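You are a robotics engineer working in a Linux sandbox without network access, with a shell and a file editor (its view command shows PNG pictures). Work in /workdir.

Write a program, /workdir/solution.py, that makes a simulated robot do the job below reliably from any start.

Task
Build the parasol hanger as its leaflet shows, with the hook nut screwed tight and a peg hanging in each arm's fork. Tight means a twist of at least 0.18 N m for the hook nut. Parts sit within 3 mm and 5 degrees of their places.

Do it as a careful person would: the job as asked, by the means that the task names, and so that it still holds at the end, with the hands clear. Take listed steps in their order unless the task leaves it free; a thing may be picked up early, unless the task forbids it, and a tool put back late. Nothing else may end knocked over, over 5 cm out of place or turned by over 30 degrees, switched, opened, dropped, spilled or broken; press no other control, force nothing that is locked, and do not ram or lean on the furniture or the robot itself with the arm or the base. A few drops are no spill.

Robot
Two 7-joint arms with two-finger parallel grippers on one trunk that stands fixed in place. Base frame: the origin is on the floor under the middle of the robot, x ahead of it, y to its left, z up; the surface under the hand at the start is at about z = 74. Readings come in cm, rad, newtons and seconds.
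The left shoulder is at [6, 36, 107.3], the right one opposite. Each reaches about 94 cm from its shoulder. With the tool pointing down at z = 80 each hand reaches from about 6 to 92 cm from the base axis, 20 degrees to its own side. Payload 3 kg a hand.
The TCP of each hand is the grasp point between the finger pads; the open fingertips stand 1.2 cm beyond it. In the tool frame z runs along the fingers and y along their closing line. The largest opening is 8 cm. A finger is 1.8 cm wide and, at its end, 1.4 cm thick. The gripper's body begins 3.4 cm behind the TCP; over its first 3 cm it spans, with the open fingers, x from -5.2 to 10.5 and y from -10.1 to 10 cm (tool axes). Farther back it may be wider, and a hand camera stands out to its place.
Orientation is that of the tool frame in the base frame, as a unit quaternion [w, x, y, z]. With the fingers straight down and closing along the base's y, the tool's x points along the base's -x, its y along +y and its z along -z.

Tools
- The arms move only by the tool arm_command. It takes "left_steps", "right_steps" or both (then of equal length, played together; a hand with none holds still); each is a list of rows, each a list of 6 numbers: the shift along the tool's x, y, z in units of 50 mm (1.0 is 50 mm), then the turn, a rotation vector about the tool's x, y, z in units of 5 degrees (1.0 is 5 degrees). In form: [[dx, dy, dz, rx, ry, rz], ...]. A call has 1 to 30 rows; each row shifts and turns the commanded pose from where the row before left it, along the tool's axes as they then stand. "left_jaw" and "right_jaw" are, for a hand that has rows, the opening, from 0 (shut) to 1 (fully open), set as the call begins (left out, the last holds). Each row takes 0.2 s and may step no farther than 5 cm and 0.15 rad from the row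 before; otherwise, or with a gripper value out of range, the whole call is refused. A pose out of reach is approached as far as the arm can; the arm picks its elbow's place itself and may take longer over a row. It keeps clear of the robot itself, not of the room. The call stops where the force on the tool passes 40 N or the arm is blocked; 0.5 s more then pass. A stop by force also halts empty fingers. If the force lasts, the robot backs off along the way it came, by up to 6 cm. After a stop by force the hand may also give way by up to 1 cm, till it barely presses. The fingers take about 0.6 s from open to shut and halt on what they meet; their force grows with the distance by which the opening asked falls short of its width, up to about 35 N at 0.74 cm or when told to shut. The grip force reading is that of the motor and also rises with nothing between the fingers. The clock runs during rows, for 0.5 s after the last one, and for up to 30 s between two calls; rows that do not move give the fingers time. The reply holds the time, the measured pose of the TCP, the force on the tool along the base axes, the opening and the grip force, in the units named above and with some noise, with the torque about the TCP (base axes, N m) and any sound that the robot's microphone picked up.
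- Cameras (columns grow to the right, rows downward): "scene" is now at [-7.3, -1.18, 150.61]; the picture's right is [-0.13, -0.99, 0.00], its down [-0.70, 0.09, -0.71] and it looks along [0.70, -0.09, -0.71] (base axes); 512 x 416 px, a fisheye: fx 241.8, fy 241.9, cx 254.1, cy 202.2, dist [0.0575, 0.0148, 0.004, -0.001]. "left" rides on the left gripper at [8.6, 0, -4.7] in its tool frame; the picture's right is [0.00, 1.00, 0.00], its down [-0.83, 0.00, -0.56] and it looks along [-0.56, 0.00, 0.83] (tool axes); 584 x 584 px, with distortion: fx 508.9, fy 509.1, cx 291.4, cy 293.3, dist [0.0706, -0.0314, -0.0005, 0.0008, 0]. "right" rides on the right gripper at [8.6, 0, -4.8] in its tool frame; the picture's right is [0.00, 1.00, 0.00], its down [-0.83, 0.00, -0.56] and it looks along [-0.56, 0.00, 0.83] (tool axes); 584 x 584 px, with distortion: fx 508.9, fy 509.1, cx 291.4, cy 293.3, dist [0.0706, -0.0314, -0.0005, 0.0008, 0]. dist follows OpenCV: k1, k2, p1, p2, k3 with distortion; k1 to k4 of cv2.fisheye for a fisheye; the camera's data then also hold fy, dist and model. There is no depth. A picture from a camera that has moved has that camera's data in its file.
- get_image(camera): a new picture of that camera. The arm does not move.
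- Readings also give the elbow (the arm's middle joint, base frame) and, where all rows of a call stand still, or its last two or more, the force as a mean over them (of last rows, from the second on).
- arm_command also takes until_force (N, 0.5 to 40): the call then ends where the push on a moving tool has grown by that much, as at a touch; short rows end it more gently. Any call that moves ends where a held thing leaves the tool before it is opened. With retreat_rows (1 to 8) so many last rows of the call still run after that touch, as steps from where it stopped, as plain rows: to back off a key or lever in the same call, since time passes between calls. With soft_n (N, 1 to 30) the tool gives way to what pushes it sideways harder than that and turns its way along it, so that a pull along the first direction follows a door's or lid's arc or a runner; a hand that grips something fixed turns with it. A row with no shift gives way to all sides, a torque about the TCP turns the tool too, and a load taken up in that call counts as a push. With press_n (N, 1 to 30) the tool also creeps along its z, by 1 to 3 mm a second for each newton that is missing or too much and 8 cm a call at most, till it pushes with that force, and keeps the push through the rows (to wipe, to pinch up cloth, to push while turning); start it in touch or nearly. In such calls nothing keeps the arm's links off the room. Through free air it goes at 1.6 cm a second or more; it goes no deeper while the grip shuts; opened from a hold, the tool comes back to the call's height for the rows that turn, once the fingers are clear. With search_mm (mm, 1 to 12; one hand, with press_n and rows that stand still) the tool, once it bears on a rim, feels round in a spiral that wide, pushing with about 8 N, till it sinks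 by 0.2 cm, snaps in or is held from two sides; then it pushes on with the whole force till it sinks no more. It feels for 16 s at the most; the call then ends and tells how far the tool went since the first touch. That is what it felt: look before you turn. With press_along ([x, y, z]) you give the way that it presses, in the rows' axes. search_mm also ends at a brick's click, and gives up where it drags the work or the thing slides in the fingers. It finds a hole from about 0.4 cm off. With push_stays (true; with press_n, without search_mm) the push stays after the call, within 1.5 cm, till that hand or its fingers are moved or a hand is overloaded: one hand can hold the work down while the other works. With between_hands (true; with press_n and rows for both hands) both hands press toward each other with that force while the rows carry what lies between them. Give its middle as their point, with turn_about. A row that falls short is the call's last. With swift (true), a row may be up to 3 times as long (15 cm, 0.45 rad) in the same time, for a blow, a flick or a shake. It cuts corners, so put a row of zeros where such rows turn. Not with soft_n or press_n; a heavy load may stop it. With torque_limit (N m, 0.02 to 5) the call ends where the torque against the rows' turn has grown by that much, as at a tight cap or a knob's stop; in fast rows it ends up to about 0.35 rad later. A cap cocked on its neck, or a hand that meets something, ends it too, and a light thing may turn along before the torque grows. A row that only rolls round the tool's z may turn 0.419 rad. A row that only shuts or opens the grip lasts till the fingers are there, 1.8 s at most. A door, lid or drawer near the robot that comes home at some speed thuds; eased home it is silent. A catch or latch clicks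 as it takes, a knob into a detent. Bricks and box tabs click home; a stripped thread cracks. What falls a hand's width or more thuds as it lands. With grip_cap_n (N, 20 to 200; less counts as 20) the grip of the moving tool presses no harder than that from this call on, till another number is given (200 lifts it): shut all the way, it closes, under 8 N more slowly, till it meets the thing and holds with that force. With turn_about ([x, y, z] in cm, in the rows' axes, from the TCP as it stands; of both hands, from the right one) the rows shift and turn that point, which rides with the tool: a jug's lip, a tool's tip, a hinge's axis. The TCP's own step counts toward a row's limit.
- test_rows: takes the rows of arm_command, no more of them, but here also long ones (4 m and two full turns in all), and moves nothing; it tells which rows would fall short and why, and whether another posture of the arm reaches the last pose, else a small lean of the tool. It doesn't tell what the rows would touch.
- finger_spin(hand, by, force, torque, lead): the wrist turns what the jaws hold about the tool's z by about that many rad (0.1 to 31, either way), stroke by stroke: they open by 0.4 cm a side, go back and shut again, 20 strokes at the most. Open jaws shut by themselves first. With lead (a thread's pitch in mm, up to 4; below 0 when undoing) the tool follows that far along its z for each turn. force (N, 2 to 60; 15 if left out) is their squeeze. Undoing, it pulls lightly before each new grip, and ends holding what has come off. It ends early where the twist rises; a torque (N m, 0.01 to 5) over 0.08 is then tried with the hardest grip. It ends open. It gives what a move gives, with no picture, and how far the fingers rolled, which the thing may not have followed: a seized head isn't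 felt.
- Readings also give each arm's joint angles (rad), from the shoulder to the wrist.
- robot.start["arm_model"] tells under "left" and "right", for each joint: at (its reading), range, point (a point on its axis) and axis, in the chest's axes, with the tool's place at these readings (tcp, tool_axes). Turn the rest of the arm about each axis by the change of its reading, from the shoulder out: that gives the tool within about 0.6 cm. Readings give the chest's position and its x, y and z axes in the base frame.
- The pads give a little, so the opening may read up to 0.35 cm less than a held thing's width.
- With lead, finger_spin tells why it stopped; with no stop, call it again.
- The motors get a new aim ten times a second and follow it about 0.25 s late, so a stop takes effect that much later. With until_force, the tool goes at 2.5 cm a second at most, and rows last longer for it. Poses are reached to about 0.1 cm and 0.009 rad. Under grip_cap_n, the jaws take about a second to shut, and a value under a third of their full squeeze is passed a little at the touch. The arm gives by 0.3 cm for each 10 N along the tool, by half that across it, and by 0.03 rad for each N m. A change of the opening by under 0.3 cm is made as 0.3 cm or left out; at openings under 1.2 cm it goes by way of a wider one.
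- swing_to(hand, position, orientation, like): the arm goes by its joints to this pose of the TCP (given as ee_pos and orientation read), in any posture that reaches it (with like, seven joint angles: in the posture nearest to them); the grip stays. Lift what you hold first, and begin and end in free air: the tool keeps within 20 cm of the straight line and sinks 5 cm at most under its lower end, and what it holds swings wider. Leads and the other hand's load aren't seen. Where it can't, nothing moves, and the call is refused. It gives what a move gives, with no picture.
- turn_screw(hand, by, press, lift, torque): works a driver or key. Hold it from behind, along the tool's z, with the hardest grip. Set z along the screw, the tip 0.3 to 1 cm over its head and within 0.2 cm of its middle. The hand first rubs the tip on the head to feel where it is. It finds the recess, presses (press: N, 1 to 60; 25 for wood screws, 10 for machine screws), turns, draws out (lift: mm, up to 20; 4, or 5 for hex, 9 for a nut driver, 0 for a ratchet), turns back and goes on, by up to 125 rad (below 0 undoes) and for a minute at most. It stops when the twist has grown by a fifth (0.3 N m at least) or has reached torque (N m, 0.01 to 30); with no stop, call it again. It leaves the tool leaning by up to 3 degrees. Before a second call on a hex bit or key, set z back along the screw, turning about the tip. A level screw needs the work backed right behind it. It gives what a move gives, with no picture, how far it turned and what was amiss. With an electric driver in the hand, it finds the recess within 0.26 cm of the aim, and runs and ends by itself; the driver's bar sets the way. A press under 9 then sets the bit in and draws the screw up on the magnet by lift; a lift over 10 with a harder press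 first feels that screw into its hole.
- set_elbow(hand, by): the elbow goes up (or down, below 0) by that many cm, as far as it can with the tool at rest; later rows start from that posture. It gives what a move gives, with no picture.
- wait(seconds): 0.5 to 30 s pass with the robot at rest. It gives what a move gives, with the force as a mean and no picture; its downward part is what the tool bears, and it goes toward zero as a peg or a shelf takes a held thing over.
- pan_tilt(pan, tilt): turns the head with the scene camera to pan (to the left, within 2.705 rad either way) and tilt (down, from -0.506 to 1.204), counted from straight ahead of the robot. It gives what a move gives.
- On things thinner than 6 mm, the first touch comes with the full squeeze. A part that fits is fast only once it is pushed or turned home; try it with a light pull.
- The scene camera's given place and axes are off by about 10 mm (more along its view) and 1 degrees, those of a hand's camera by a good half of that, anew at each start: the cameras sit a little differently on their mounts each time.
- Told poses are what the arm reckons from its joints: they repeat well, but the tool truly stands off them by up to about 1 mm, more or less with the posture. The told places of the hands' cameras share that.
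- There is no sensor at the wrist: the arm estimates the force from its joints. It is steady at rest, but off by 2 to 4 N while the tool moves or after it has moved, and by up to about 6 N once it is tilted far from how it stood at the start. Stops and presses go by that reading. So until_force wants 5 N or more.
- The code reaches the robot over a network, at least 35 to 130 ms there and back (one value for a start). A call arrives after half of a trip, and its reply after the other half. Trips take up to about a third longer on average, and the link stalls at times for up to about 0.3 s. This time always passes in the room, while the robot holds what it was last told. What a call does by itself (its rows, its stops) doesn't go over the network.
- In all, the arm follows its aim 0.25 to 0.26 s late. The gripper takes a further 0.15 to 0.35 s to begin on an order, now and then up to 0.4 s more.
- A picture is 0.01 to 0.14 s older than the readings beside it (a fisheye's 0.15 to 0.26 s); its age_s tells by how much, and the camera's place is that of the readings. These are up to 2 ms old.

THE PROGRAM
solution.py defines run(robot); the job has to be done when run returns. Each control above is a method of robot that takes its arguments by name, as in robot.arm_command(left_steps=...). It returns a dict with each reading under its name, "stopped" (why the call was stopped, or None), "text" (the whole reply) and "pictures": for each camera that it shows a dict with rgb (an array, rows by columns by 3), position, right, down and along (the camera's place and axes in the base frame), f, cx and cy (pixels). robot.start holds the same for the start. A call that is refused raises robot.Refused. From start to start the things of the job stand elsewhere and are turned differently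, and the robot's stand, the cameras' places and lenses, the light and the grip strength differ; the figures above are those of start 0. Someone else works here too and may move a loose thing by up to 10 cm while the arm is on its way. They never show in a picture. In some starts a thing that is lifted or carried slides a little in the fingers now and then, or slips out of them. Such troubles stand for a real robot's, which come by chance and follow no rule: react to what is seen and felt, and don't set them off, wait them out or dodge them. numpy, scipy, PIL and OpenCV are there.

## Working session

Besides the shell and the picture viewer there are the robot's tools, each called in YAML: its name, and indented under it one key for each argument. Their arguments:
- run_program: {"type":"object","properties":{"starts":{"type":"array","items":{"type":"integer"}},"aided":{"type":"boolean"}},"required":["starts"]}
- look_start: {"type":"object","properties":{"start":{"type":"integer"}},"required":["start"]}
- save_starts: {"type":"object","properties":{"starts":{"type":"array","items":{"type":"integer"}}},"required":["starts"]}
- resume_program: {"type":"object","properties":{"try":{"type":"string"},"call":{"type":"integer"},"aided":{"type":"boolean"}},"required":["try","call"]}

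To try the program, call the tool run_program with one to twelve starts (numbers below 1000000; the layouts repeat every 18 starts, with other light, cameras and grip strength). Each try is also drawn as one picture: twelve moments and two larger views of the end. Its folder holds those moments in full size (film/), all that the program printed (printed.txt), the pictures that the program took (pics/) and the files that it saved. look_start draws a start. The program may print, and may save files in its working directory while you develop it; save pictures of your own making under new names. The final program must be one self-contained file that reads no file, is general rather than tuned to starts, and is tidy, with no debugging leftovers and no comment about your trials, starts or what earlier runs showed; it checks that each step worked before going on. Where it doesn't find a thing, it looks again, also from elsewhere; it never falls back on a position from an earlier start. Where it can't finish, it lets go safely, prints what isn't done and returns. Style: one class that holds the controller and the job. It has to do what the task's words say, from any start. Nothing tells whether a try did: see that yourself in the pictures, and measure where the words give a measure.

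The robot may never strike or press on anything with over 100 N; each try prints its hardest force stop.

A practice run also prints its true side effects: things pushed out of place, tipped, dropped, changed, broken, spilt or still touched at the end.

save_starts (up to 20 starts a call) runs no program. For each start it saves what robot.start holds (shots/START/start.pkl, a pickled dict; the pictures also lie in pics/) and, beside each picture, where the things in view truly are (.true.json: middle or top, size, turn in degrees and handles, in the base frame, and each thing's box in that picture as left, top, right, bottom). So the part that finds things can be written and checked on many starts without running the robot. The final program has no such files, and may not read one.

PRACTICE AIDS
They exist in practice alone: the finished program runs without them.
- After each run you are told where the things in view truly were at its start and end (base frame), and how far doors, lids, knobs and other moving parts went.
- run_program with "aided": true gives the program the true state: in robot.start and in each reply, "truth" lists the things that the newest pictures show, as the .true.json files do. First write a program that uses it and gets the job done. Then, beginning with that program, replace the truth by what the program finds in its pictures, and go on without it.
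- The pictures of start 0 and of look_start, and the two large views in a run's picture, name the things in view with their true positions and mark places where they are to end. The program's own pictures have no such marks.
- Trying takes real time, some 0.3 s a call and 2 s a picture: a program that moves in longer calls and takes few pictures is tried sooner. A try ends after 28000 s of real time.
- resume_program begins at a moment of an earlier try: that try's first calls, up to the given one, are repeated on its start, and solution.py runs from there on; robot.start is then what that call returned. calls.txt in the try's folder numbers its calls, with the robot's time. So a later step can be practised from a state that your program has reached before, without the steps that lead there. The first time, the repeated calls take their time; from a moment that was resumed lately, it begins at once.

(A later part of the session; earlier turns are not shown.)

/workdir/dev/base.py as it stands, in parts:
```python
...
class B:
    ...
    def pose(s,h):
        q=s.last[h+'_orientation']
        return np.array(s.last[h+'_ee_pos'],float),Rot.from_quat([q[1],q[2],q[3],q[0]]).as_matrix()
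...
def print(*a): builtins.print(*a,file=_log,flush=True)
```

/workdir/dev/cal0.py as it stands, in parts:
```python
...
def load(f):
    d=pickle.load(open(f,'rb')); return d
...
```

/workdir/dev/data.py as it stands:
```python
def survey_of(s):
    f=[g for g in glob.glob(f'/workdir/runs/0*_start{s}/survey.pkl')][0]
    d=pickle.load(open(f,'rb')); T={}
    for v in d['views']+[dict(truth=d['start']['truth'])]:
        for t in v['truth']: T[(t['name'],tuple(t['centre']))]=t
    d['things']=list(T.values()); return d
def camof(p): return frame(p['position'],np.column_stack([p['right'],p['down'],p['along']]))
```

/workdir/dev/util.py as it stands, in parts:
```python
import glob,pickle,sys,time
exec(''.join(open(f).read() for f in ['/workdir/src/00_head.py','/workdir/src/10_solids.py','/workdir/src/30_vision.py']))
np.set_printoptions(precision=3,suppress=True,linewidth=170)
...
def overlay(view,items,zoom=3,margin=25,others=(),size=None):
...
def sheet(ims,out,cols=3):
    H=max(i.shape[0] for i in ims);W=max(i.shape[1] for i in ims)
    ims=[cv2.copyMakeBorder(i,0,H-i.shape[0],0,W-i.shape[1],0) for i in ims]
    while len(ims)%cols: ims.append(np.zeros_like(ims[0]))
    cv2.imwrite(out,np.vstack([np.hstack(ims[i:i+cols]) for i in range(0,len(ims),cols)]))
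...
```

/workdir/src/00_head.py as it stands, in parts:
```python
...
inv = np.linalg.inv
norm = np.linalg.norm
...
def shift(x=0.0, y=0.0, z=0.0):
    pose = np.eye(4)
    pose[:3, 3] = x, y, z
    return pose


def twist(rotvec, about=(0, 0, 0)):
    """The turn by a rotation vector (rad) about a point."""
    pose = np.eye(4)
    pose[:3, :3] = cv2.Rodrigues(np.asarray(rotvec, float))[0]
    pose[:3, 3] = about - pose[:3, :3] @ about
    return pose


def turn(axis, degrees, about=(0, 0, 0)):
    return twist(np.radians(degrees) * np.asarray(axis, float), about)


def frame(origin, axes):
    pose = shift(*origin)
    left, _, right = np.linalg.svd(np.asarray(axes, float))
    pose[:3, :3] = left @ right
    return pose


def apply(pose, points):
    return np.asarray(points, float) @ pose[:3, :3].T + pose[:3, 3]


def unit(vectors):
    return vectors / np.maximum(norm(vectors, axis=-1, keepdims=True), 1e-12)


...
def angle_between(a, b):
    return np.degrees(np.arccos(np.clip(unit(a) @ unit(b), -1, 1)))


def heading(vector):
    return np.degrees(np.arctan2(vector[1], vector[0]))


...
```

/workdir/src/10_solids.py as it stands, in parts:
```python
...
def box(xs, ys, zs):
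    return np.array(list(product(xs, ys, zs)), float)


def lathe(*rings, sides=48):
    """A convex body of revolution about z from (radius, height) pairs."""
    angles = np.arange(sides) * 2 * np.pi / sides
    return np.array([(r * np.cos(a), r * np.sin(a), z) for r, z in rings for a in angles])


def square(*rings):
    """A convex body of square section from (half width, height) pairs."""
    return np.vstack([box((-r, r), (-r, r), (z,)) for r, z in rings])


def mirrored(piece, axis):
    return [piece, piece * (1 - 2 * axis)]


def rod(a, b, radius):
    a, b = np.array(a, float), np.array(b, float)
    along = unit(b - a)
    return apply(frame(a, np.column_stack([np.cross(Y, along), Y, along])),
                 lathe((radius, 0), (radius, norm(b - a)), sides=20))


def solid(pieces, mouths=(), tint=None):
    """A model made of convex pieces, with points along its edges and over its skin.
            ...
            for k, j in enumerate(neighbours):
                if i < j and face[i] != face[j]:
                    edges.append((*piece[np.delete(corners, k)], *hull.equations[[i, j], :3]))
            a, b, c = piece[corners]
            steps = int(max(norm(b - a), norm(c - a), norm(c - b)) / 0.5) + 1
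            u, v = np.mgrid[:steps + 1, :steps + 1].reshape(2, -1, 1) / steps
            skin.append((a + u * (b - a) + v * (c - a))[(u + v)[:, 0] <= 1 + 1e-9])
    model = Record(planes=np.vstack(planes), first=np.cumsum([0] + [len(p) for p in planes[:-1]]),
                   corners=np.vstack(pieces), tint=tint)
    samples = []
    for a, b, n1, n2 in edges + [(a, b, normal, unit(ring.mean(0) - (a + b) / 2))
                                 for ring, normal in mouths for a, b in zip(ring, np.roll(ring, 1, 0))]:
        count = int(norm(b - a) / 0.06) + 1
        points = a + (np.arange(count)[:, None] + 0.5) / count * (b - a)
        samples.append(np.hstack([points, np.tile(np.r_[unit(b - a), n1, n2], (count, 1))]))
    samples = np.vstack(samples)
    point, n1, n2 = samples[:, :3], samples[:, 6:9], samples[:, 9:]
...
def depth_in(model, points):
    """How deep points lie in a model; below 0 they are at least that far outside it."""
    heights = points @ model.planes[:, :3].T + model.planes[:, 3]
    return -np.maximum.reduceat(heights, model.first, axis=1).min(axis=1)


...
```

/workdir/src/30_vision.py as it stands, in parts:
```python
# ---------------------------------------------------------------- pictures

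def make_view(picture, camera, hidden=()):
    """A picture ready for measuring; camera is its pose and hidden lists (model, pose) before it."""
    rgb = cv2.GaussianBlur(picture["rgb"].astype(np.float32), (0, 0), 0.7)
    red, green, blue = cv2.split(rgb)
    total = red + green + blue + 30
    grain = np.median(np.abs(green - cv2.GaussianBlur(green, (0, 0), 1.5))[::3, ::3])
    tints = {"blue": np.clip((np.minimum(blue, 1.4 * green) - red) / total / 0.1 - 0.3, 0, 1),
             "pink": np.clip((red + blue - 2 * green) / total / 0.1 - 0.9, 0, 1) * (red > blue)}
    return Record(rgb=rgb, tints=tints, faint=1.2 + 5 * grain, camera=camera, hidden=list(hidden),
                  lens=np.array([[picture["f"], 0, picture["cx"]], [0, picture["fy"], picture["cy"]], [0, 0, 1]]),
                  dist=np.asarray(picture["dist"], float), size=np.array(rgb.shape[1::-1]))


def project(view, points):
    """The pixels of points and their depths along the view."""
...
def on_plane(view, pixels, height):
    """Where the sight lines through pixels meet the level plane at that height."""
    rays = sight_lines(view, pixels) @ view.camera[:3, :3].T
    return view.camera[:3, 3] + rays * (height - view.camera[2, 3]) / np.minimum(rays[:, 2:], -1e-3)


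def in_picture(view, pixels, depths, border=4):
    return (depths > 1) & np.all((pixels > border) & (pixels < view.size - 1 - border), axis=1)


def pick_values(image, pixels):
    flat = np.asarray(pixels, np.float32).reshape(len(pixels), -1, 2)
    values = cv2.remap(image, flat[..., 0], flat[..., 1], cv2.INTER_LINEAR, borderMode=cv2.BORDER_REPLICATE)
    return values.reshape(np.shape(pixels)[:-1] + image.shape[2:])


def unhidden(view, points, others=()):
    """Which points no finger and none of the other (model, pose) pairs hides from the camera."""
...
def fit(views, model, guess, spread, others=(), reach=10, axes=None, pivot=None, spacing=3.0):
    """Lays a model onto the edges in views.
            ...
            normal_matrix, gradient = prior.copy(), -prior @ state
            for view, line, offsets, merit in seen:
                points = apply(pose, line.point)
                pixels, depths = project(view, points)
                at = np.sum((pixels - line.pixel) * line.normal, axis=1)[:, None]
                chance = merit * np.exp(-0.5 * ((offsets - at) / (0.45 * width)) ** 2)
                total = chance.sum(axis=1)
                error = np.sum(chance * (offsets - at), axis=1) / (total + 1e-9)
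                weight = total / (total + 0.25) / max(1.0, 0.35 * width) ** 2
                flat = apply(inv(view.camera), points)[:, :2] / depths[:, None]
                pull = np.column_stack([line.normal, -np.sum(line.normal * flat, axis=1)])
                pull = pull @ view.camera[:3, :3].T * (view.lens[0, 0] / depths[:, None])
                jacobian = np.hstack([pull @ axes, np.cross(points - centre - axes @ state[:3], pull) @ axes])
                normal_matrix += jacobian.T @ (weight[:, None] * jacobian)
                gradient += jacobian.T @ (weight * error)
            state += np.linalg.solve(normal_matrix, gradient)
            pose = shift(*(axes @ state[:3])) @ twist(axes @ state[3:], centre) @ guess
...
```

View /workdir/v/a.png

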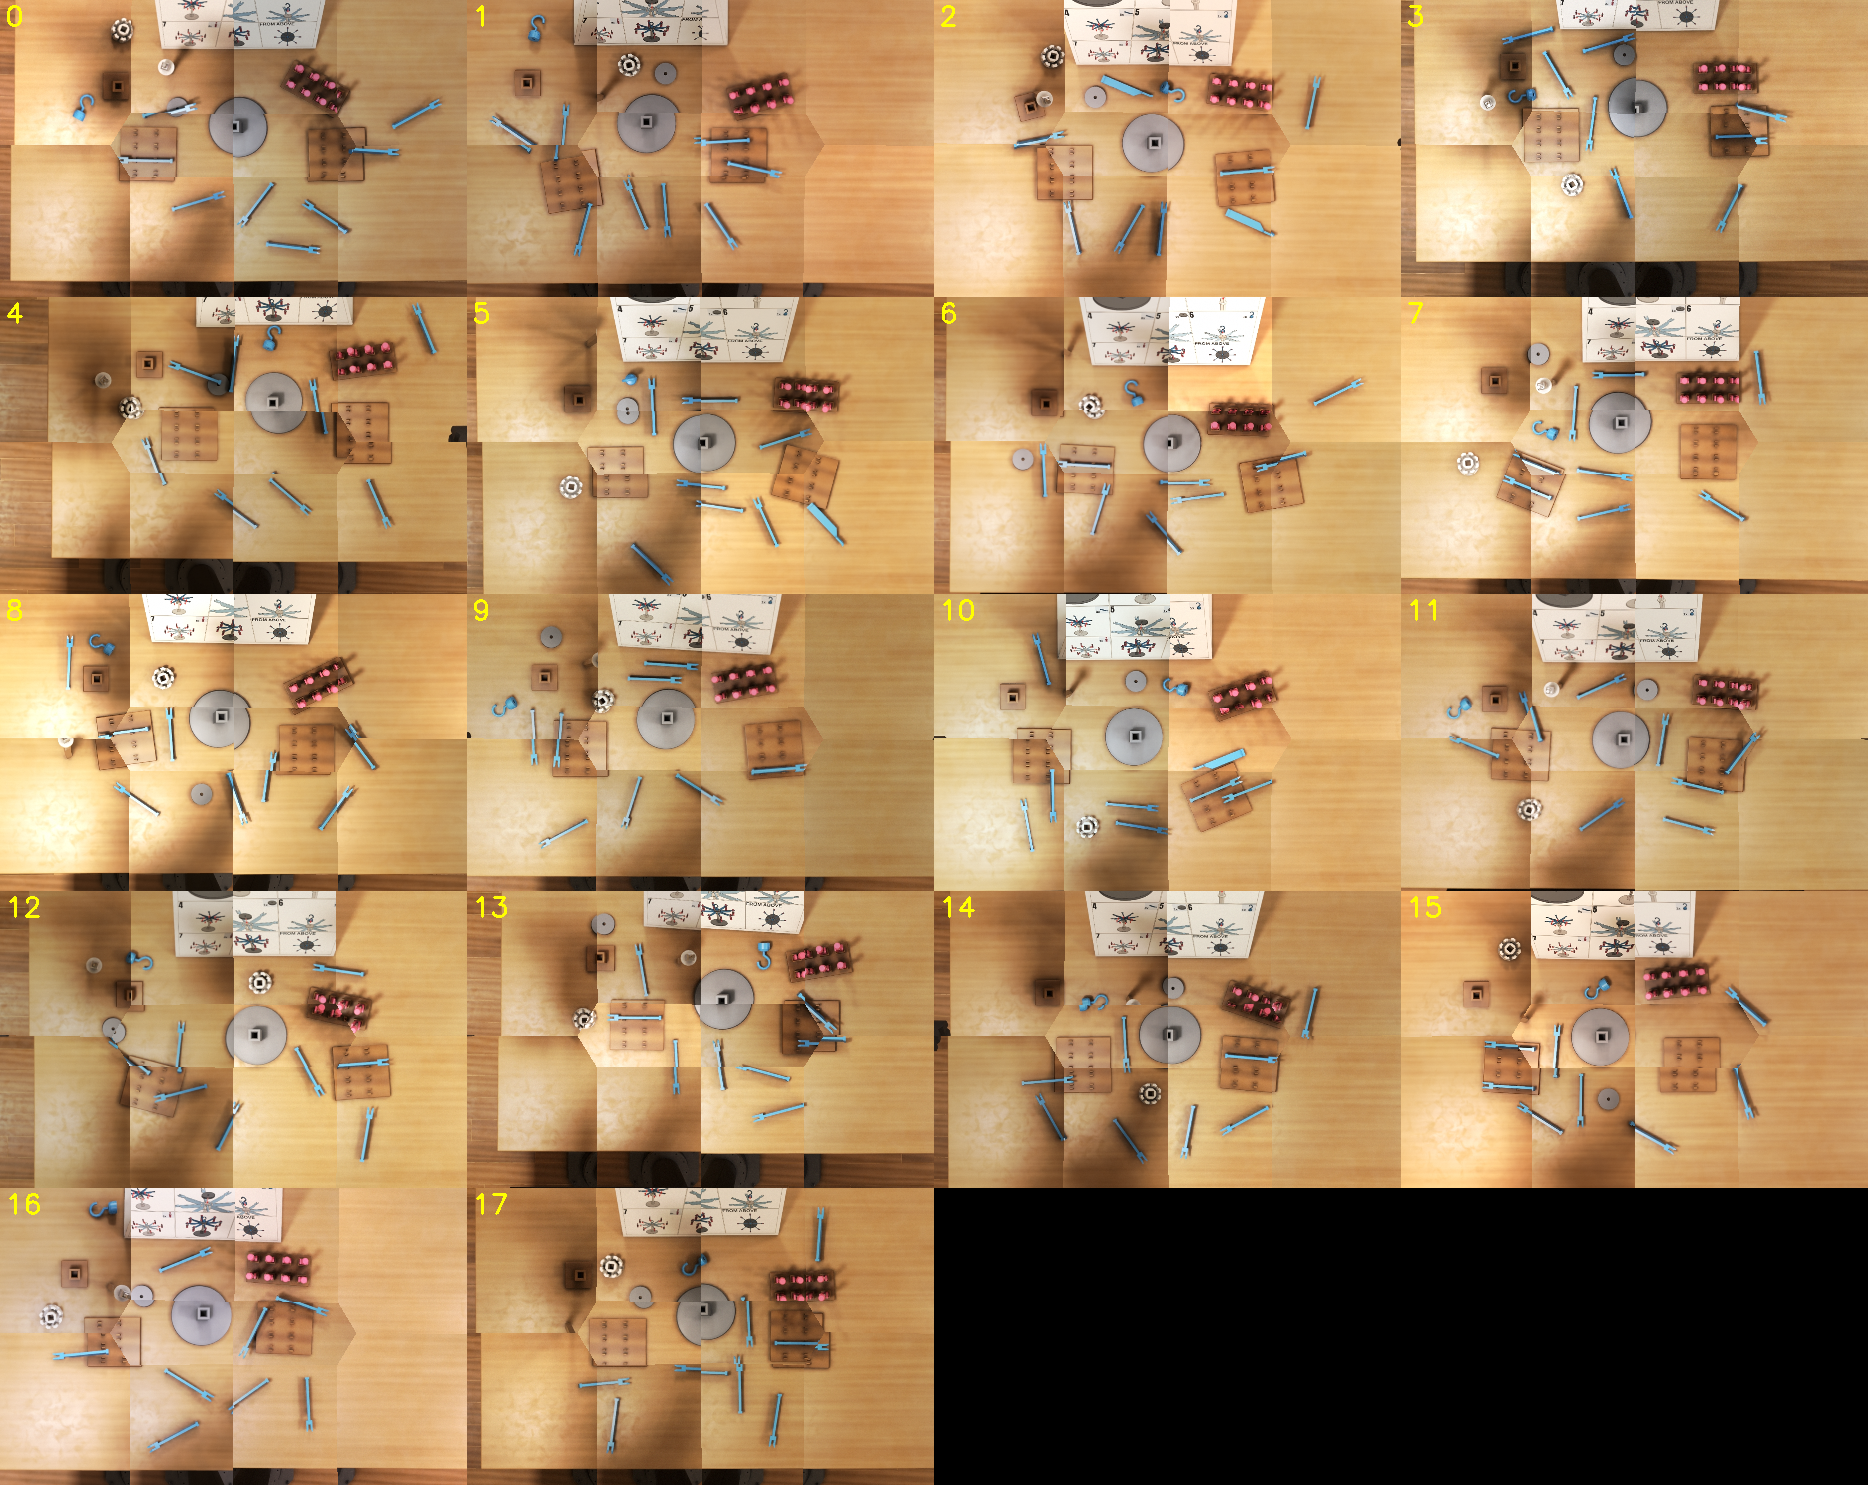

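```bash
cd /workdir; cat > src/20_parts.py <<'E'
# ---------------------------------------------------------------- the parts

def around(piece, count):
    return [apply(turn(Z, 360 * k / count), piece) for k in range(count)]


def foot_model():
    wall = [(s * x, x, z) for s in (1, -1) for x, z in ((1.43, 0.84), (1.43, 4.98), (0.92, 4.98), (0.72, 4.78), (0.72, 0.84))]
    return solid([lathe((8, 0), (7.8, 0.84), (1.5, 1.1), sides=96)] + around(np.array(wall), 4))


def post_model():
    return solid([lathe((1.6, 13.3), (1.6, 13.8)), square((0.55, 0), (0.7, 0.15), (0.7, 13.4)),
                  square((0.7, 13.7), (0.7, 15.95), (0.5, 16.15)), lathe((0.4, 16), (0.4, 18.1), (0.32, 18.2), sides=24)])


def hub_model():
    slant, corner = np.tan(np.pi / 8), 1 / np.cos(np.pi / 8)
    half_tooth = np.array([point for inner, gap, z in ((2.05, 0.32, 0.36), (2.05, 0.32, 2.2), (2.185, 0.455, 2.4))
                           for point in ((inner, gap, z), (inner, inner * slant, z), (2.71, gap, z), (2.71, 2.71 * slant, z))])
    core = apply(turn(Z, 22.5), lathe((1.43 * corner, 0.36), (1.43 * corner, 2.2), (1.295 * corner, 2.4), sides=8))
    hole = np.vstack(around(np.array([(0.728, 0.728, 2.4)]), 4))
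    return solid([lathe((2.94, 0), (2.94, 0.36)), core] + around(half_tooth, 8) + around(half_tooth * (1, -1, 1), 8),
                 [(hole, Z), (hole * (1, 1, 0), -Z)])


def arm_model():
    web = np.vstack([box((0.475, 9.45), (-0.3, 0.3), (0.04,)), box((0.475, 11.28), (-0.3, 0.3), (2,)),
                     box((11.28,), (-0.3, 0.3), (1.52,))])
    tip = np.vstack([box((13.47,), (0.3, 0.79), (1.52, 2)), box((14.17,), (0.54, 0.79), (1.78, 2.26))])
    return solid([web, box((0, 0.575), (-0.517, 0.517), (0.08, 2)), box((11.28, 12.37), (-0.79, 0.79), (1.52, 2))]
                 + mirrored(box((12.27, 13.47), (0.3, 0.79), (1.52, 2)), Y) + mirrored(tip, Y), tint="blue")


def disc_model():
    return solid([lathe((2.9, 0), (2.9, 0.88), sides=64)],
                 [(lathe((0.45, 0.88), sides=24), Z), (lathe((0.45, 0), sides=24), -Z)])


def nut_model():
    hook = [(0, 0, 1.9), (0, 0, 3.16)] + [(-1.58 * np.cos(a), 0, 5.14 + 1.58 * np.sin(a))
                                          for a in np.radians(np.linspace(-47, 190, 11))]
    return solid([lathe((1.5, 0), (1.5, 1.48), (1.27, 2))] + [rod(a, b, 0.33) for a, b in zip(hook, hook[1:])],
                 [(lathe((0.43, 0), sides=24), -Z)], tint="blue")


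def peg_model():
    leg = np.vstack([box((0.05, 0.74), (-0.6, 0.6), (2.2,)), box((0.7, 1.05), (-0.6, 0.6), (4.7,))])
    return solid([lathe((0.75, 6.35), (0.75, 7.4), (0.58, 7.6), sides=24), lathe((0.24, 2.2), (0.24, 6.45), sides=16),
                  box((-0.74, 0.74), (-0.6, 0.6), (0, 2.3))] + mirrored(leg, X), tint="pink")


def leaflet_model():
    return solid([np.vstack([box((0, 19.3), (-21, 21), (0,)), box((9.65,), (-21, 21), (26.5,))])])


E
python - <<'E'
s=open('/workdir/src/10_solids.py').read()
s=s.replace("corners=np.vstack(pieces), tint=tint)","pieces=pieces, corners=np.vstack(pieces), tint=tint)")
open('/workdir/src/10_solids.py','w').write(s)
s=open('/workdir/dev/util.py').read()
s=s.replace("'/workdir/src/10_solids.py','/workdir/src/30_vision.py']","'/workdir/src/10_solids.py','/workdir/src/20_parts.py','/workdir/src/30_vision.py','/workdir/src/40_limbs.py']")
open('/workdir/dev/util.py','w').write(s)
E
cat > dev/t.py <<'E'
exec(open('dev/util.py').read()); exec(open('dev/data.py').read())
t=time.time(); F=foot_model(); [f() for f in (post_model,hub_model,arm_model,disc_model,nut_model,peg_model,leaflet_model)]; print(time.time()-t)
g=np.stack(np.meshgrid(np.arange(45,80,.25),np.arange(-20,20,.25),[74.8],indexing='ij'),-1)[:,:,0]
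res={}
for s in range(18):
    d=survey_of(s)
    for h in ('left','right'):
        V={v['name']:v for v in d['views'] if v['hand']==h}
        w=make_view(V['s3']['pic'],camof(V['s3']['pic'])); px=project(w,g.reshape(-1,3))[0].reshape(*g.shape[:2],2)
        c=pick_values(w.rgb,px); warm=(c[...,0]-c[...,2])/(c.sum(-1)+30); m=((warm<.09)&(c.sum(-1)>120)).astype(np.float32)
        k=(norm(np.mgrid[-32:33,-32:33],axis=0)<32).astype(np.float32); i=np.unravel_index(np.argmax(cv2.filter2D(m,-1,k,borderType=cv2.BORDER_CONSTANT)),m.shape)
        r=fit([w],F,shift(*g[i][:2],74),[1,1,1,.5,.5,3],reach=14); T0=r.pose
        obs=[]
        for n in ('s2','s3','s4','o0','o1','o2'):
            w=make_view(V[n]['pic'],camof(V[n]['pic'])); r=fit([w],F,T0,[1,1,1,.5,.5,3],reach=24)
            if r.support>.5 and r.count>250: obs.append((w.camera,inv(w.camera)@r.pose,r))
        def f(x):
            out=[]
            for C,P,r in obs:
                e=apply(C@shift(*x[3:6])@twist(x[:3])@P,(0,0,1))-(x[6:9]+(0,0,1)); a=unit(C[:3,3]-x[6:9]); out+=list((e-.5*a*(e@a))/.05)
            return np.r_[out,x[:3]/.02,x[3:6]/1.5,(x[8]-74)/.05]
        o=least_squares(f,np.r_[np.zeros(6),T0[:3,3]]); C=np.sqrt(np.diag(inv(o.jac.T@o.jac)))
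        res[s,h]=o.x
        print(s,h[0],len(obs),'sup',np.mean([r.support for *_,r in obs]).round(2),np.degrees(o.x[:3]).round(2),o.x[3:6].round(2),o.x[6:].round(2),'rms',np.std(o.fun[:-7]*.05).round(3),'yaw',round(heading(T0[:3,0]),1))
print(C)
pickle.dump(res,open('dev/he_foot.pkl','wb'))
E
python dev/t.py
```

```text
0.5583696365356445
0 l 6 sup 0.75 [ 0.18 -0.08 -0.23] [-0.45  0.12  0.68] [65.91 -4.11 74.01] rms 0.015 yaw -0.1
0 r 6 sup 0.83 [-0.41  0.02  0.53] [-0.27 -0.3  -0.1 ] [65.96 -3.99 73.99] rms 0.017 yaw 0.2
1 l 6 sup 0.87 [-0.65 -0.29  0.17] [-0.48  0.06  0.37] [66.01 11.02 73.99] rms 0.023 yaw 0.4
1 r 3 sup 0.75 [-0.59  0.09  0.02] [-0.06  0.1   0.19] [66.15 10.84 74.  ] rms 0.012 yaw -1.8
2 l 6 sup 0.88 [-0.33 -0.28  0.28] [-0.07  0.06  0.27] [61.11  0.96 74.01] rms 0.016 yaw 0.2
2 r 6 sup 0.79 [ 0.35 -0.22 -0.51] [ 0.15  0.57 -0.42] [60.96  0.97 74.  ] rms 0.016 yaw -0.5
3 l 5 sup 0.83 [-0.25  0.22  0.38] [ 0.06 -0.14 -0.58] [71.08 -4.1  74.  ] rms 0.011 yaw 1.0
3 r 5 sup 0.74 [ 0.21 -0.07  0.67] [ 0.32 -0.08  0.11] [71.01 -3.96 74.  ] rms 0.015 yaw -0.1
4 l 5 sup 0.79 [ 0.43 -0.12 -0.31] [0.6  0.08 0.65] [ 71.01 -14.27  74.  ] rms 0.012 yaw 0.2
4 r 6 sup 0.81 [-0.28 -0.42 -0.23] [ 0.73  0.68 -1.06] [ 70.91 -14.05  74.  ] rms 0.039 yaw 0.2
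5 l 6 sup 0.81 [-0.39  0.24  0.52] [0.6  0.09 0.44] [61.01 -3.96 74.01] rms 0.013 yaw 0.5
5 r 6 sup 0.84 [-0.6   0.75  0.27] [-0.92 -0.31 -0.6 ] [61.09 -4.06 74.  ] rms 0.015 yaw 0.2
6 l 6 sup 0.81 [-0.13 -0.29 -0.43] [ 0.87 -0.63 -0.71] [61.02 -4.03 74.02] rms 0.016 yaw -0.5
6 r 6 sup 0.87 [ 0.02 -0.33  0.11] [ 0.13 -0.19 -0.66] [60.83 -4.1  74.  ] rms 0.022 yaw 0.1
7 l 6 sup 0.85 [-0.79  0.65  0.04] [-0.22 -0.38 -0.06] [66.12  1.07 74.01] rms 0.014 yaw 0.3
7 r 6 sup 0.85 [-0.81  0.25 -0.72] [ 0.03 -0.27  0.27] [66.05  1.07 74.01] rms 0.02 yaw -1.2
8 l 6 sup 0.89 [-0.38 -0.46  0.24] [ 0.02 -0.36 -0.46] [66.16  1.04 74.  ] rms 0.015 yaw -0.2
8 r 6 sup 0.84 [-0.25 -0.03  0.37] [-0.67 -0.1  -0.55] [66.04  0.9  74.  ] rms 0.015 yaw 0.3
9 l 6 sup 0.85 [ 0.01 -0.   -0.06] [-0.18  0.52 -0.08] [65.97  5.9  74.  ] rms 0.018 yaw 0.1
9 r 6 sup 0.74 [-0.13  0.06  0.08] [0.33 0.37 0.14] [65.94  6.16 74.  ] rms 0.024 yaw -0.4
10 l 6 sup 0.9 [-0.14 -0.03  0.34] [-0.41 -0.01 -0.86] [61.11  5.88 74.  ] rms 0.016 yaw 0.2
10 r 6 sup 0.79 [0.1  0.07 0.38] [-0.06  0.36  0.67] [60.97  5.99 73.98] rms 0.021 yaw 0.3
11 l 6 sup 0.78 [-0.03  0.49 -0.3 ] [-0.22 -0.5  -1.31] [61.05  0.88 74.02] rms 0.018 yaw -0.1
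11 r 6 sup 0.81 [ 0.1  -0.16  0.3 ] [ 0.13 -0.12 -1.12] [60.92  1.05 74.  ] rms 0.01 yaw 0.3
12 l 6 sup 0.7 [-0.05  0.15  0.02] [ 0.54  0.18 -0.02] [60.94 -9.04 73.99] rms 0.016 yaw 0.2
12 r 6 sup 0.76 [-0.31 -0.04 -0.19] [0.25 0.13 0.85] [60.91 -8.95 74.01] rms 0.021 yaw -0.1
13 l 5 sup 0.73 [-0.03 -0.41 -0.18] [-0.04 -0.19 -1.11] [71.06 -9.07 74.  ] rms 0.009 yaw 0.6
13 r 5 sup 0.8 [ 0.16 -0.19 -0.04] [-0.3   0.11  0.97] [71.12 -8.94 74.  ] rms 0.019 yaw -0.1
14 l 6 sup 0.78 [ 0.03 -0.17  0.1 ] [-0.16  0.57 -1.49] [60.92 -4.04 74.01] rms 0.02 yaw -0.1
14 r 6 sup 0.79 [ 0.03  0.43 -0.16] [-0.17 -0.04 -0.48] [60.96 -3.95 74.01] rms 0.021 yaw -0.1
15 l 6 sup 0.89 [-0.41  0.37  0.11] [-0.07 -0.16 -0.45] [60.93  6.02 74.  ] rms 0.015 yaw -0.2
15 r 6 sup 0.72 [-0.42 -0.41  0.46] [0.23 0.46 0.5 ] [61.16  5.99 73.99] rms 0.029 yaw 0.4
16 l 6 sup 0.87 [-0.51  0.36  0.  ] [ 0.17 -0.59  1.78] [66.11  6.01 74.01] rms 0.012 yaw -0.2
16 r 6 sup 0.76 [ 0.01 -0.2  -0.57] [ 0.09 -0.16  0.24] [65.95  5.9  73.99] rms 0.019 yaw -1.1
17 l 6 sup 0.73 [-0.05  0.33  0.11] [ 0.38 -0.4   1.24] [66.   -3.94 74.  ] rms 0.012 yaw 0.7
17 r 6 sup 0.78 [-0.71  0.38  0.35] [ 0.68 -0.4  -0.62] [66.1  -4.06 74.01] rms 0.018 yaw -0.1
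[0.003 0.004 0.002 0.17  0.171 0.075 0.027 0.025 0.046]
```

```bash
cd /workdir; cat > dev/t.py <<'E'
exec(open('dev/util.py').read()); exec(open('dev/data.py').read())
XT,ZT,YB,LEN=1.2,.69,.78,1.41
def pad_faces(width):
    y=width/2
    model=solid(mirrored(box((XT-.3,XT),(y,y+YB),(ZT-LEN,ZT)),Y))
    keep=(model.point[:,0]>XT-.01)&(np.abs(model.point[:,1])>y+.25)&(model.point[:,2]>ZT-LEN+.15)
    for name in ('point','tangent','n1','n2','sharp'): setattr(model,name,getattr(model,name)[keep])
    return model
def find_pads(view,width):
    model=pad_faces(width)
    outward=unit((model.n1+model.n2)*(0,1,1))*.12
    grey=np.log(cv2.GaussianBlur(view.rgb.sum(axis=2),(0,0),2)+30)
    offsets=np.mgrid[-1.6:1.61:.1,-1.6:1.61:.1,-2.6:2.61:.2].reshape(3,-1).T@view.camera[:3,:3].T
    score=np.zeros(len(offsets))
    for p,o in zip(model.point[:24],outward):
        score+=np.clip(np.subtract(*(pick_values(grey,project(view,p+s*o+offsets)[0].reshape(33,-1,2)).ravel() for s in (1,-1))),-1,.7)
    return fit([view],model,shift(*offsets[score.argmax()]),[.3,.3,.3,.01,.01,.01],reach=8),model
res=pickle.load(open('dev/he_foot.pkl','rb')); out=[]; ims=[]
for s in range(18):
    d=survey_of(s)
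    for v in d['views']:
        if v['name']!='fin': continue
        x=res[s,v['hand']]; C=inv(v['tool'])@camof(v['pic'])
        w=make_view(v['pic'],C); t=time.time(); r,M=find_pads(w,v['width']); w.raw=v['pic']['rgb']
        P=C@shift(*x[3:6])@twist(x[:3])@inv(C)@r.pose
        e=apply(P,(XT,0,ZT)); out.append(e); print(s,v['hand'][0],v['width'],r.pose[:3,3].round(2),round(r.support,2),r.count,e.round(2),end=' | ' if v['hand']=='left' else '\n')
        if s in(14,16,4): ims.append(overlay(w,[(M,r.pose)],zoom=1.6))
out=np.array(out); print(time.time()-t,out.mean(0),out.std(0),out[::2].mean(0),out[1::2].mean(0))
sheet(ims,'v/a.png',2)
E
python dev/t.py
```

```text
0 l 4.0 [ 0.6   0.37 -0.53] 0.83 62 [ 1.33 -0.08  0.68] | 0 r 4.0 [-0.18  0.34 -0.16] 0.83 62 [1.29 0.03 0.56]
1 l 3.99 [ 0.41  0.4  -0.23] 0.91 62 [ 1.3  -0.12  0.65] | 1 r 3.99 [ 0.24  0.09 -0.06] 0.96 62 [1.2  0.04 0.66]
2 l 4.0 [ 0.3   0.12 -0.21] 0.96 61 [ 1.27 -0.    0.63] | 2 r 4.0 [ 0.31 -0.12  0.6 ] 0.67 62 [1.31 0.02 0.66]
3 l 4.0 [-0.32 -0.14  0.36] 0.98 61 [ 1.3  -0.06  0.62] | 3 r 4.0 [ 0.1  -0.18 -0.12] 0.84 61 [1.32 0.1  0.74]
4 l 4.0 [ 0.57 -0.52 -0.53] 0.96 62 [1.37 0.07 0.7 ] | 4 r 4.0 [ 0.22 -0.44  1.38] 0.96 58 [1.42 0.23 0.77]
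5 l 4.0 [ 0.46 -0.52 -0.25] 0.82 61 [1.3  0.09 0.71] | 5 r 4.0 [-0.49  0.76  0.4 ] 0.87 61 [ 1.25 -0.05  0.67]
6 l 4.0 [-0.76 -0.77  0.19] 0.87 62 [1.34 0.08 0.62] | 6 r 4.0 [-0.33 -0.14  0.47] 0.94 62 [ 1.4  -0.07  0.72]
7 l 4.0 [-0.2   0.14 -0.08] 0.95 62 [1.28 0.01 0.68] | 7 r 4.0 [ 0.16 -0.17 -0.23] 0.83 62 [ 1.36 -0.06  0.73]
8 l 4.0 [-0.4   0.11  0.16] 0.94 62 [1.32 0.04 0.62] | 8 r 4.0 [-0.34  0.52  0.35] 0.82 62 [ 1.23 -0.17  0.6 ]
9 l 4.0 [0.53 0.1  0.27] 0.97 61 [ 1.34 -0.09  0.6 ] | 9 r 4.0 [ 0.5  -0.09  0.12] 0.96 62 [1.31 0.25 0.7 ]
10 l 4.02 [-0.37  0.25  0.62] 0.96 61 [ 1.31 -0.18  0.59] | 10 r 4.02 [ 0.85  0.14 -0.28] 0.83 62 [1.38 0.07 0.78]
11 l 4.01 [-1.03  0.03  0.79] 0.95 61 [ 1.32 -0.09  0.67] | 11 r 4.01 [-0.52 -0.05  0.82] 0.96 62 [1.42 0.04 0.66]
12 l 4.0 [ 0.3  -0.62  0.08] 0.91 62 [ 1.35 -0.06  0.64] | 12 r 4.0 [ 0.68 -0.21 -0.51] 0.85 62 [1.27 0.04 0.77]
13 l 4.0 [-0.58  0.03  0.73] 0.86 62 [ 1.4  -0.07  0.6 ] | 13 r 4.0 [ 0.74  0.37 -0.75] 0.95 62 [1.31 0.05 0.7 ]
14 l 4.0 [-0.16  0.26  1.42] 0.96 57 [1.41 0.07 0.57] | 14 r 4.0 [-0.26  0.05  0.26] 0.95 62 [ 1.24 -0.05  0.59]
15 l 4.0 [-0.17  0.01  0.27] 0.99 60 [ 1.38 -0.01  0.62] | 15 r 4.0 [ 0.64 -0.1  -0.17] 0.83 62 [1.14 0.05 0.63]
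16 l 4.0 [ 0.6  -0.17 -1.67] 0.9 32 [1.24 0.05 0.76] | 16 r 4.0 [ 0.11 -0.03 -0.27] 0.84 62 [1.31 0.06 0.71]
17 l 4.0 [ 0.41 -0.41 -1.13] 0.66 44 [1.24 0.   0.8 ] | 17 r 4.0 [-0.58 -0.77  0.23] 0.83 62 [ 1.23 -0.06  0.53]
0.10280823707580566 [1.311 0.006 0.665] [0.064 0.091 0.066] [ 1.322 -0.018  0.654] [1.299 0.029 0.676]
```

```bash
cd /workdir; python - <<'E'
s=open('src/30_vision.py').read()
s=s.replace('''    tints = {"blue": np.clip((np.minimum(blue, 1.4 * green) - red) / total / 0.1 - 0.3, 0, 1),
             "pink": np.clip((red + blue - 2 * green) / total / 0.1 - 0.9, 0, 1) * (red > blue)}
''','''    tints = {"blue": np.clip((np.minimum(blue, 1.4 * green) - red) / total / 0.1 - 0.3, 0, 1),
             "pink": np.clip((red + blue - 2 * green) / total / 0.1 - 0.9, 0, 1) * (red > blue)}
    tints["pale"] = np.clip(1.1 - (red - blue) / total / 0.16, 0, 1) * (1 - tints["blue"]) * (1 - tints["pink"])
''')
s+='''
def pad_offset(view, width):
    """Where the finger pads seem to be, for a view whose camera is given in the tool's frame."""
    x, y, z = PAD_CORNER
    model = solid(mirrored(box((x - 0.3, x), (width / 2, width / 2 + y), (z - 1.41, z)), Y))
    keep = np.all(np.abs(model.point + (0, 0, 2)) > (x - 0.01, width / 2 + 0.25, z + 0.75), axis=1)
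    for name in ("point", "tangent", "n1", "n2", "sharp"):
        setattr(model, name, getattr(model, name)[keep])
    grey = np.log(cv2.GaussianBlur(view.rgb.sum(axis=2), (0, 0), 2) + 30)
    offsets = np.mgrid[-1.8:1.81:0.1, -1.8:1.81:0.1, -3:3.01:0.2].reshape(3, -1).T @ view.camera[:3, :3].T
    contrast = np.zeros(len(offsets))
    for point, outward in zip(model.point[:24], unit((model.n1 + model.n2) * (0, 1, 1))):
        outside, inside = (pick_values(grey, project(view, point + step * outward + offsets)[0].reshape(37, -1, 2))
                           for step in (0.12, -0.12))
        contrast += np.clip(outside - inside, -1, 0.7).ravel()
    return fit([view], model, shift(*offsets[contrast.argmax()]), (0.3, 0.3, 0.3, 0.01, 0.01, 0.01), reach=8)


'''
s=s.replace('''# ---------------------------------------------------------------- pictures
''','''# ---------------------------------------------------------------- pictures

PAD_CORNER = (1.31, 0.78, 0.665)    # the outer corner of a pad's dark side face, from the TCP of the shut hand

''')
open('src/30_vision.py','w').write(s)
E
cat > dev/t.py <<'E'
exec(open('dev/util.py').read()); exec(open('dev/data.py').read())
F=foot_model(); res=pickle.load(open('dev/he_foot.pkl','rb')); M={}; D=[]
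for s in range(18):
    d=survey_of(s)
    for h in ('left','right'):
        V={v['name']:v for v in d['views'] if v['hand']==h}; v=V['fin']; told=inv(v['tool'])@camof(v['pic'])
        r=pad_offset(make_view(v['pic'],told),v['width']); mount=inv(r.pose)@told
        true=np.r_[np.round((res[s,h][6:8]-1)/5)*5+1,74]
        obs={}
        for n in ('s2','s3','s4','o0','o1','o2'):
            tool=camof(V[n]['pic'])@inv(told); w=make_view(V[n]['pic'],tool@mount); r=fit([w],F,shift(*true),[1,1,1,.5,.5,3],reach=14)
            if r.support>.5 and r.count>250: obs[n]=(tool,apply(inv(tool)@r.pose,(0,0,1)))
        def solve(names):
            f=lambda x:np.r_[np.ravel([apply(obs[n][0]@twist(x[:3],(1.31,0,.665)),obs[n][1])-x[3:]-(0,0,1) for n in names if n in obs])/.07,x[:3]/.01]
            return least_squares(f,np.r_[0,0,0,true]).x
        a=solve(obs); b=solve(('s2','s3','s4')); D.append(np.r_[np.degrees(a[:3]-b[:3]),a[3:]-true,b[3:]-true])
        M[s,h]=twist(a[:3],(1.31,0,.665))@mount@inv(told); M[s,h,'s']=twist(b[:3],(1.31,0,.665))@mount@inv(told); M[s,h,'told']=told
D=np.array(D); print(D.mean(0),'\n',D.std(0),'\n',np.abs(D).max(0)); pickle.dump(M,open('dev/mounts.pkl','wb'))
E
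python dev/t.py
```

```text
[-0.027 -0.014  0.013  0.015 -0.028 -0.003  0.006 -0.022  0.003] 
 [0.105 0.128 0.1   0.078 0.079 0.065 0.098 0.084 0.067] 
 [0.358 0.756 0.309 0.157 0.27  0.211 0.234 0.285 0.218]
```

```bash
cd /workdir; cat > src/35_search.py <<'E'
# ---------------------------------------------------------------- finding things on the table

CELL = 0.3
GROUND = np.moveaxis(np.mgrid[16:106:CELL, -70:66:CELL], 0, -1)    # the part of the table within the arms' reach


def rest(model, tilt=np.eye(4), period=360, mark=None):
    """A way to lie on the table, with the mark that shows it from above at each heading."""
    mark = [apply(tilt, piece) for piece in mark or model.pieces]
    low, high = np.vstack(mark).min(axis=0), np.vstack(mark).max(axis=0)
    middle, floor = (low + high) / 2, apply(tilt, model.corners)[:, 2].min()
    half = int((norm(high[:2] - low[:2]) / 2 + 2) / CELL)
    headings, stencils = np.arange(0, period, 15 if half * CELL < 8 else 6), []
    for angle in headings:
        blank = np.ones((2 * half + 1,) * 2, np.uint8)
        for piece in mark:
            cells = apply(turn(Z, angle), piece - middle)[:, 1::-1] / CELL + half
            cv2.fillConvexPoly(blank, cv2.convexHull(np.int32(16 * cells)), 0, shift=4)
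        away = cv2.distanceTransform(blank, cv2.DIST_L2, 3) * CELL
        inside, halo = away == 0, (away > 0.55) & (away < 1.6)
        stencils.append(np.float32(inside / inside.sum() - halo / halo.sum()))
    return Record(pose=shift(-middle[0], -middle[1], -floor) @ tilt, height=middle[2] - floor,
                  headings=headings, stencils=stencils)


def plan_view(views, images, weights, height):
    """The weighted mean of images, one for each view, as seen from above on a level plane."""
    points = np.column_stack([GROUND.reshape(-1, 2), np.full(GROUND.size // 2, height)])
    total, sum_of_weights = np.zeros(GROUND.shape[:2], np.float32), 1e-3
    for view, image, weight in zip(views, images, weights):
        pixels, depths = project(view, points)
        seen = in_picture(view, pixels, depths).reshape(total.shape)
        pixels = pixels.reshape(GROUND.shape)
        weight = seen * pick_values(weight, pixels / 4)
        total += weight * pick_values(cv2.GaussianBlur(image, (0, 0), 1), pixels)
        sum_of_weights = sum_of_weights + weight
    return total / sum_of_weights, sum_of_weights > 0.5


def open_ground(view, table, others):
    """A quarter-size mask of where a view shows neither the fingers nor those other things."""
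    pixels = np.mgrid[:view.size[0]:4, :view.size[1]:4].T
    free = unhidden(view, on_plane(view, pixels.reshape(-1, 2), table), others).reshape(pixels.shape[:2])
    return cv2.erode(np.float32(free), np.ones((3, 3)))


def best_views(views, point, count):
    """The views that have a point nearest to their middle."""
    offsets = [angle_between(point - view.camera[:3, 3], view.camera[:3, 2]) for view in views]
    return [views[i] for i in np.argsort(offsets)[:count] if offsets[i] < 40]


def search(views, kind, count, table, known):
    """The poses of up to count things of a kind that lie in the views, besides the known things."""
    others = [(thing.kind.model, thing.pose) for thing in known]
    alike = [pair for pair, thing in zip(others, known) if kind.colour in (thing.kind.colour, "pale") or thing.kind.printed]
    masks = [open_ground(view, table, alike) for view in views]
    tries, scores = [], []
    for way in kind.rests:
        colour = plan_view(views, [view.tints[kind.colour] for view in views], masks, table + way.height)[0]
        tries += [(way, angle) for angle in way.headings]
        scores += [cv2.filter2D(colour, -1, stencil, borderType=cv2.BORDER_CONSTANT) for stencil in way.stencils]
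    scores = np.array(scores)
    peaks, found = scores.max(axis=0), []
    for _ in range(2 * count + 4):
        cell = np.unravel_index(peaks.argmax(), peaks.shape)
        if peaks[cell] < 0.12 or sum(result.support > 0.6 for result in found) >= count:
            break
        near = tuple(slice(max(c - 4, 0), c + 5) for c in cell)
        local, spots = scores[:, near[0], near[1]].reshape(len(tries), -1), GROUND[near].reshape(-1, 2)
        best, guesses = local.max(axis=1), []
        for i in np.argsort(-best):
            way, angle = tries[i]
            if best[i] >= 0.7 * peaks[cell] and all(w is not way or abs(a - angle) > 14 for w, a, _ in guesses):
                guesses.append((way, angle, shift(*spots[local[i].argmax()], table) @ turn(Z, angle) @ way.pose))
        chosen = best_views(views, np.r_[GROUND[cell], table + guesses[0][0].height], 4)
        rough = [fit(chosen[:2], kind.model, guess, kind.spread, others, spacing=5) for *_, guess in guesses[:16]]
        rough.sort(key=lambda result: -result.support)
        result = max((fit(chosen, kind.model, result.pose, kind.spread, others, reach=6) for result in rough[:3]),
                     key=lambda result: result.support)
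        taken = np.r_[GROUND[cell], table][None]
        if result.support > kind.proof and result.count > 40:
            taken = np.vstack([taken, apply(result.pose, kind.model.skin)])
            if all(overlap(kind.model, result.pose, earlier.pose) < 0.25 for earlier in found):
                found.append(result)
                others.append((kind.model, result.pose))
        peaks[cKDTree(taken[:, :2]).query(GROUND, distance_upper_bound=1.3)[0] < 1.3] = 0
    return [result.pose for result in sorted(found, key=lambda result: -result.support)[:count]]


def overlap(model, pose, other):
    """The share of a model's skin at one pose that lies on or in the same model at another."""
    return np.mean(depth_in(model, apply(inv(other) @ pose, model.skin[::3])) > -0.3)


E
cat > src/38_kinds.py <<'E'
def make_kinds():
    """What is known of each kind of thing: its model and colour and the ways in which it may lie."""
    def kind(model, rests, lean=2, proof=0.4, printed=False):
        return Record(model=model, colour=model.tint or "pale", rests=[rest(model, *way) for way in rests],
                      spread=(1, 1, 0.5, lean, lean, 10), proof=proof, printed=printed)

    upright = np.eye(4)
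    post, peg = post_model(), peg_model()
    return {
        "leaflet": kind(leaflet_model(), [(turn(Z, -45), 90, [box((0, 7), (-21, 21), (0,))])], 0.2, 0.3, True),
        "foot": kind(foot_model(), [(upright, 90, [lathe((8, 0.9))])], 0.3),
        "arm": kind(arm_model(), [(turn(X, roll),) for roll in (0, 94, -94, 180)], 6),
        "nut": kind(nut_model(), [(turn(X, 101) @ turn(Z, -11),), (turn(X, 101) @ turn(Z, 191),), (upright,)], 6),
        "peg": kind(peg, [(upright, 180, peg.pieces[:1]), (turn(X, 90),), (turn(Y, 86),)], 3),
        "hub": kind(hub_model(), [(upright, 90, [lathe((2.8, 2))]), (turn(X, 180), 90, [lathe((2.9, 0))])]),
        "disc": kind(disc_model(), [(upright, 1)]),
        "post": kind(post, [(upright, 90, post.pieces[:1]), (turn(X, 86),)], 1, 0.3),
    }


E
sed -i "s#'/workdir/src/40_limbs.py'#'/workdir/src/35_search.py','/workdir/src/38_kinds.py','/workdir/src/40_limbs.py'#" dev/util.py
python - <<'E'
s=open('/workdir/src/30_vision.py').read()
s=s.replace("weight = total / (total + 0.25) / max(1.0, 0.35 * width) ** 2","weight = total / (total + 0.25) / max(1.0, 0.35 * width) ** 2 * min(1, 80 / len(total))")
s=s.replace('''def pad_offset''','''def finger_model(width):
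    """The two fingers as the hand's camera sees them, in the tool's frame."""
    y = width / 2
    return solid(mirrored(np.vstack([box((-1.35, 1.35), (y, y + 1.3), (0.7,)), box((-1.35, 1.35), (y, y + 1.4), (-0.7,)),
                                     box((-0.9, 0.9), (y, y + 1.3), (1.1,))]), Y)
                 + mirrored(np.vstack([box((-1.35, 1.35), (y, y + 1.4), (-0.7,)), box((-1.35, 1.35), (y, y + 3), (-3.4,))]), Y))


def pad_offset''')
open('/workdir/src/30_vision.py','w').write(s)
E
cat > dev/det.py <<'E'
exec(open('dev/util.py').read()); exec(open('dev/data.py').read())
t=time.time(); K=make_kinds(); print(time.time()-t); MO=pickle.load(open('dev/mounts.pkl','rb')); FM=finger_model(8)
NAMES={'parasol post':'post','parasol hub':'hub','locking disc':'disc','parasol arm':'arm','hanging peg':'peg','hook nut':'nut'}
COUNT=dict(leaflet=1,foot=1,arm=8,nut=1,peg=8,hub=1,disc=1,post=1)
def views_of(s):
    d=survey_of(s); V=[]
    for v in d['views']:
        if v['name'][0]!='s': continue
        told=MO[s,v['hand'],'told']; mount=MO[s,v['hand']]@told
        w=make_view(v['pic'],camof(v['pic'])@inv(told)@mount,[(FM,inv(mount))]); w.raw=v['pic']['rgb']; V.append(w)
    return d,V
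if __name__=='__main__':
  for s in map(int,sys.argv[1:]):
    d,V=views_of(s); known=[]; line=f'{s}:'
    for n,c in COUNT.items():
        t=time.time(); P=search(V,K[n],c,74.,known); known+=[Record(kind=K[n],name=n,pose=p) for p in P]
        tr=np.array([a['centre'] for a in d['things'] if NAMES.get(a['name'])==n]); mids=np.array([apply(p,K[n].model.middle) for p in P])
        sup=[fit(best_views(V,m,4),K[n].model,p,K[n].spread,[(k.kind.model,k.pose) for k in known if k.pose is not p],reach=2.5).support for p,m in zip(P,mids)]
        e=norm(tr[:,None]-mids[None],axis=2).min(1).max().round(2) if len(tr) and len(P) else (mids.round(1).tolist() if len(P) else None)
        line+=f' {n}{len(P)}{"" if len(P)==c else "!!"} e{e} s{min(sup+[1]):.2f} {time.time()-t:.0f}s;'
    print(line,flush=True)
    pickle.dump([(k.name,k.pose) for k in known],open(f'dev/found{s}.pkl','wb'))
E
export OMP_NUM_THREADS=1 OPENBLAS_NUM_THREADS=1; (python dev/det.py 0 1 > /tmp/a.txt 2>&1 & python dev/det.py 2 5 > /tmp/b.txt 2>&1; wait); cat /tmp/a.txt /tmp/b.txt
```

```text
0.6020560264587402
0: leaflet0!! eNone s1.00 1s; foot1 e[[65.9, -4.1, 76.6]] s0.78 2s; arm8 e0.24 s0.62 5s; nut1 e[[71.5, 38.0, 75.1]] s0.69 2s; peg8 e0.24 s0.48 15s; hub1 e0.09 s0.61 3s; disc1 e0.16 s0.75 1s; post1 e0.1 s0.65 2s;
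1: leaflet0!! eNone s1.00 1s; foot1 e[[66.0, 11.0, 76.4]] s0.85 1s; arm8 e0.26 s0.66 5s; nut1 e[[89.7, 42.5, 77.3]] s0.40 6s; peg8 e0.33 s0.38 16s; hub1 e0.05 s0.71 5s; disc1 e0.2 s0.85 1s; post1 e0.16 s0.68 2s;
0.5853803157806396
2: leaflet1 e[[107.3, -0.3, 87.2]] s0.68 0s; foot1 e[[61.1, 1.0, 76.5]] s0.85 1s; arm8 e0.45 s0.53 14s; nut1 e[[74.8, -4.2, 75.0]] s0.65 3s; peg8 e0.19 s0.45 14s; hub1 e0.16 s0.71 5s; disc1 e0.15 s0.88 1s; post1 e58.05 s0.34 2s;
5: leaflet1 e[[92.3, -4.7, 86.8]] s0.42 1s; foot1 e[[61.1, -4.0, 76.5]] s0.84 1s; arm8 e0.18 s0.62 5s; nut1 e[[77.5, 15.0, 77.7]] s0.58 10s; peg8 e0.19 s0.47 15s; hub1 e0.13 s0.68 5s; disc1 e0.08 s0.88 1s; post1 e0.17 s0.64 2s;
```

```bash
cd /workdir; cat > dev/show.py <<'E'
__name__='x'; exec(open('dev/det.py').read()); ims=[]
for a in sys.argv[1:]:
    s,n,*at=a.split(':'); s=int(s); d,V=views_of(s); F=[p for k,p in pickle.load(open(f'dev/found{s}.pkl','rb')) if k==n]; M=K[n].model
    if at: p=np.array(eval(at[0]),float); P=shift(*(p-M.middle))
    else: P=F[0]; p=apply(P,M.middle)
    for v in (best_views(V,p,3)*3)[:3]: ims.append(overlay(v,[(M,P)],size=300,margin=15))
sheet(ims,'v/a.png',6)
E
python dev/show.py 1:nut 5:nut 2:post:74.3,32.9,83.9 1:peg 2:leaflet 5:leaflet
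```

```text
0.5618462562561035
```

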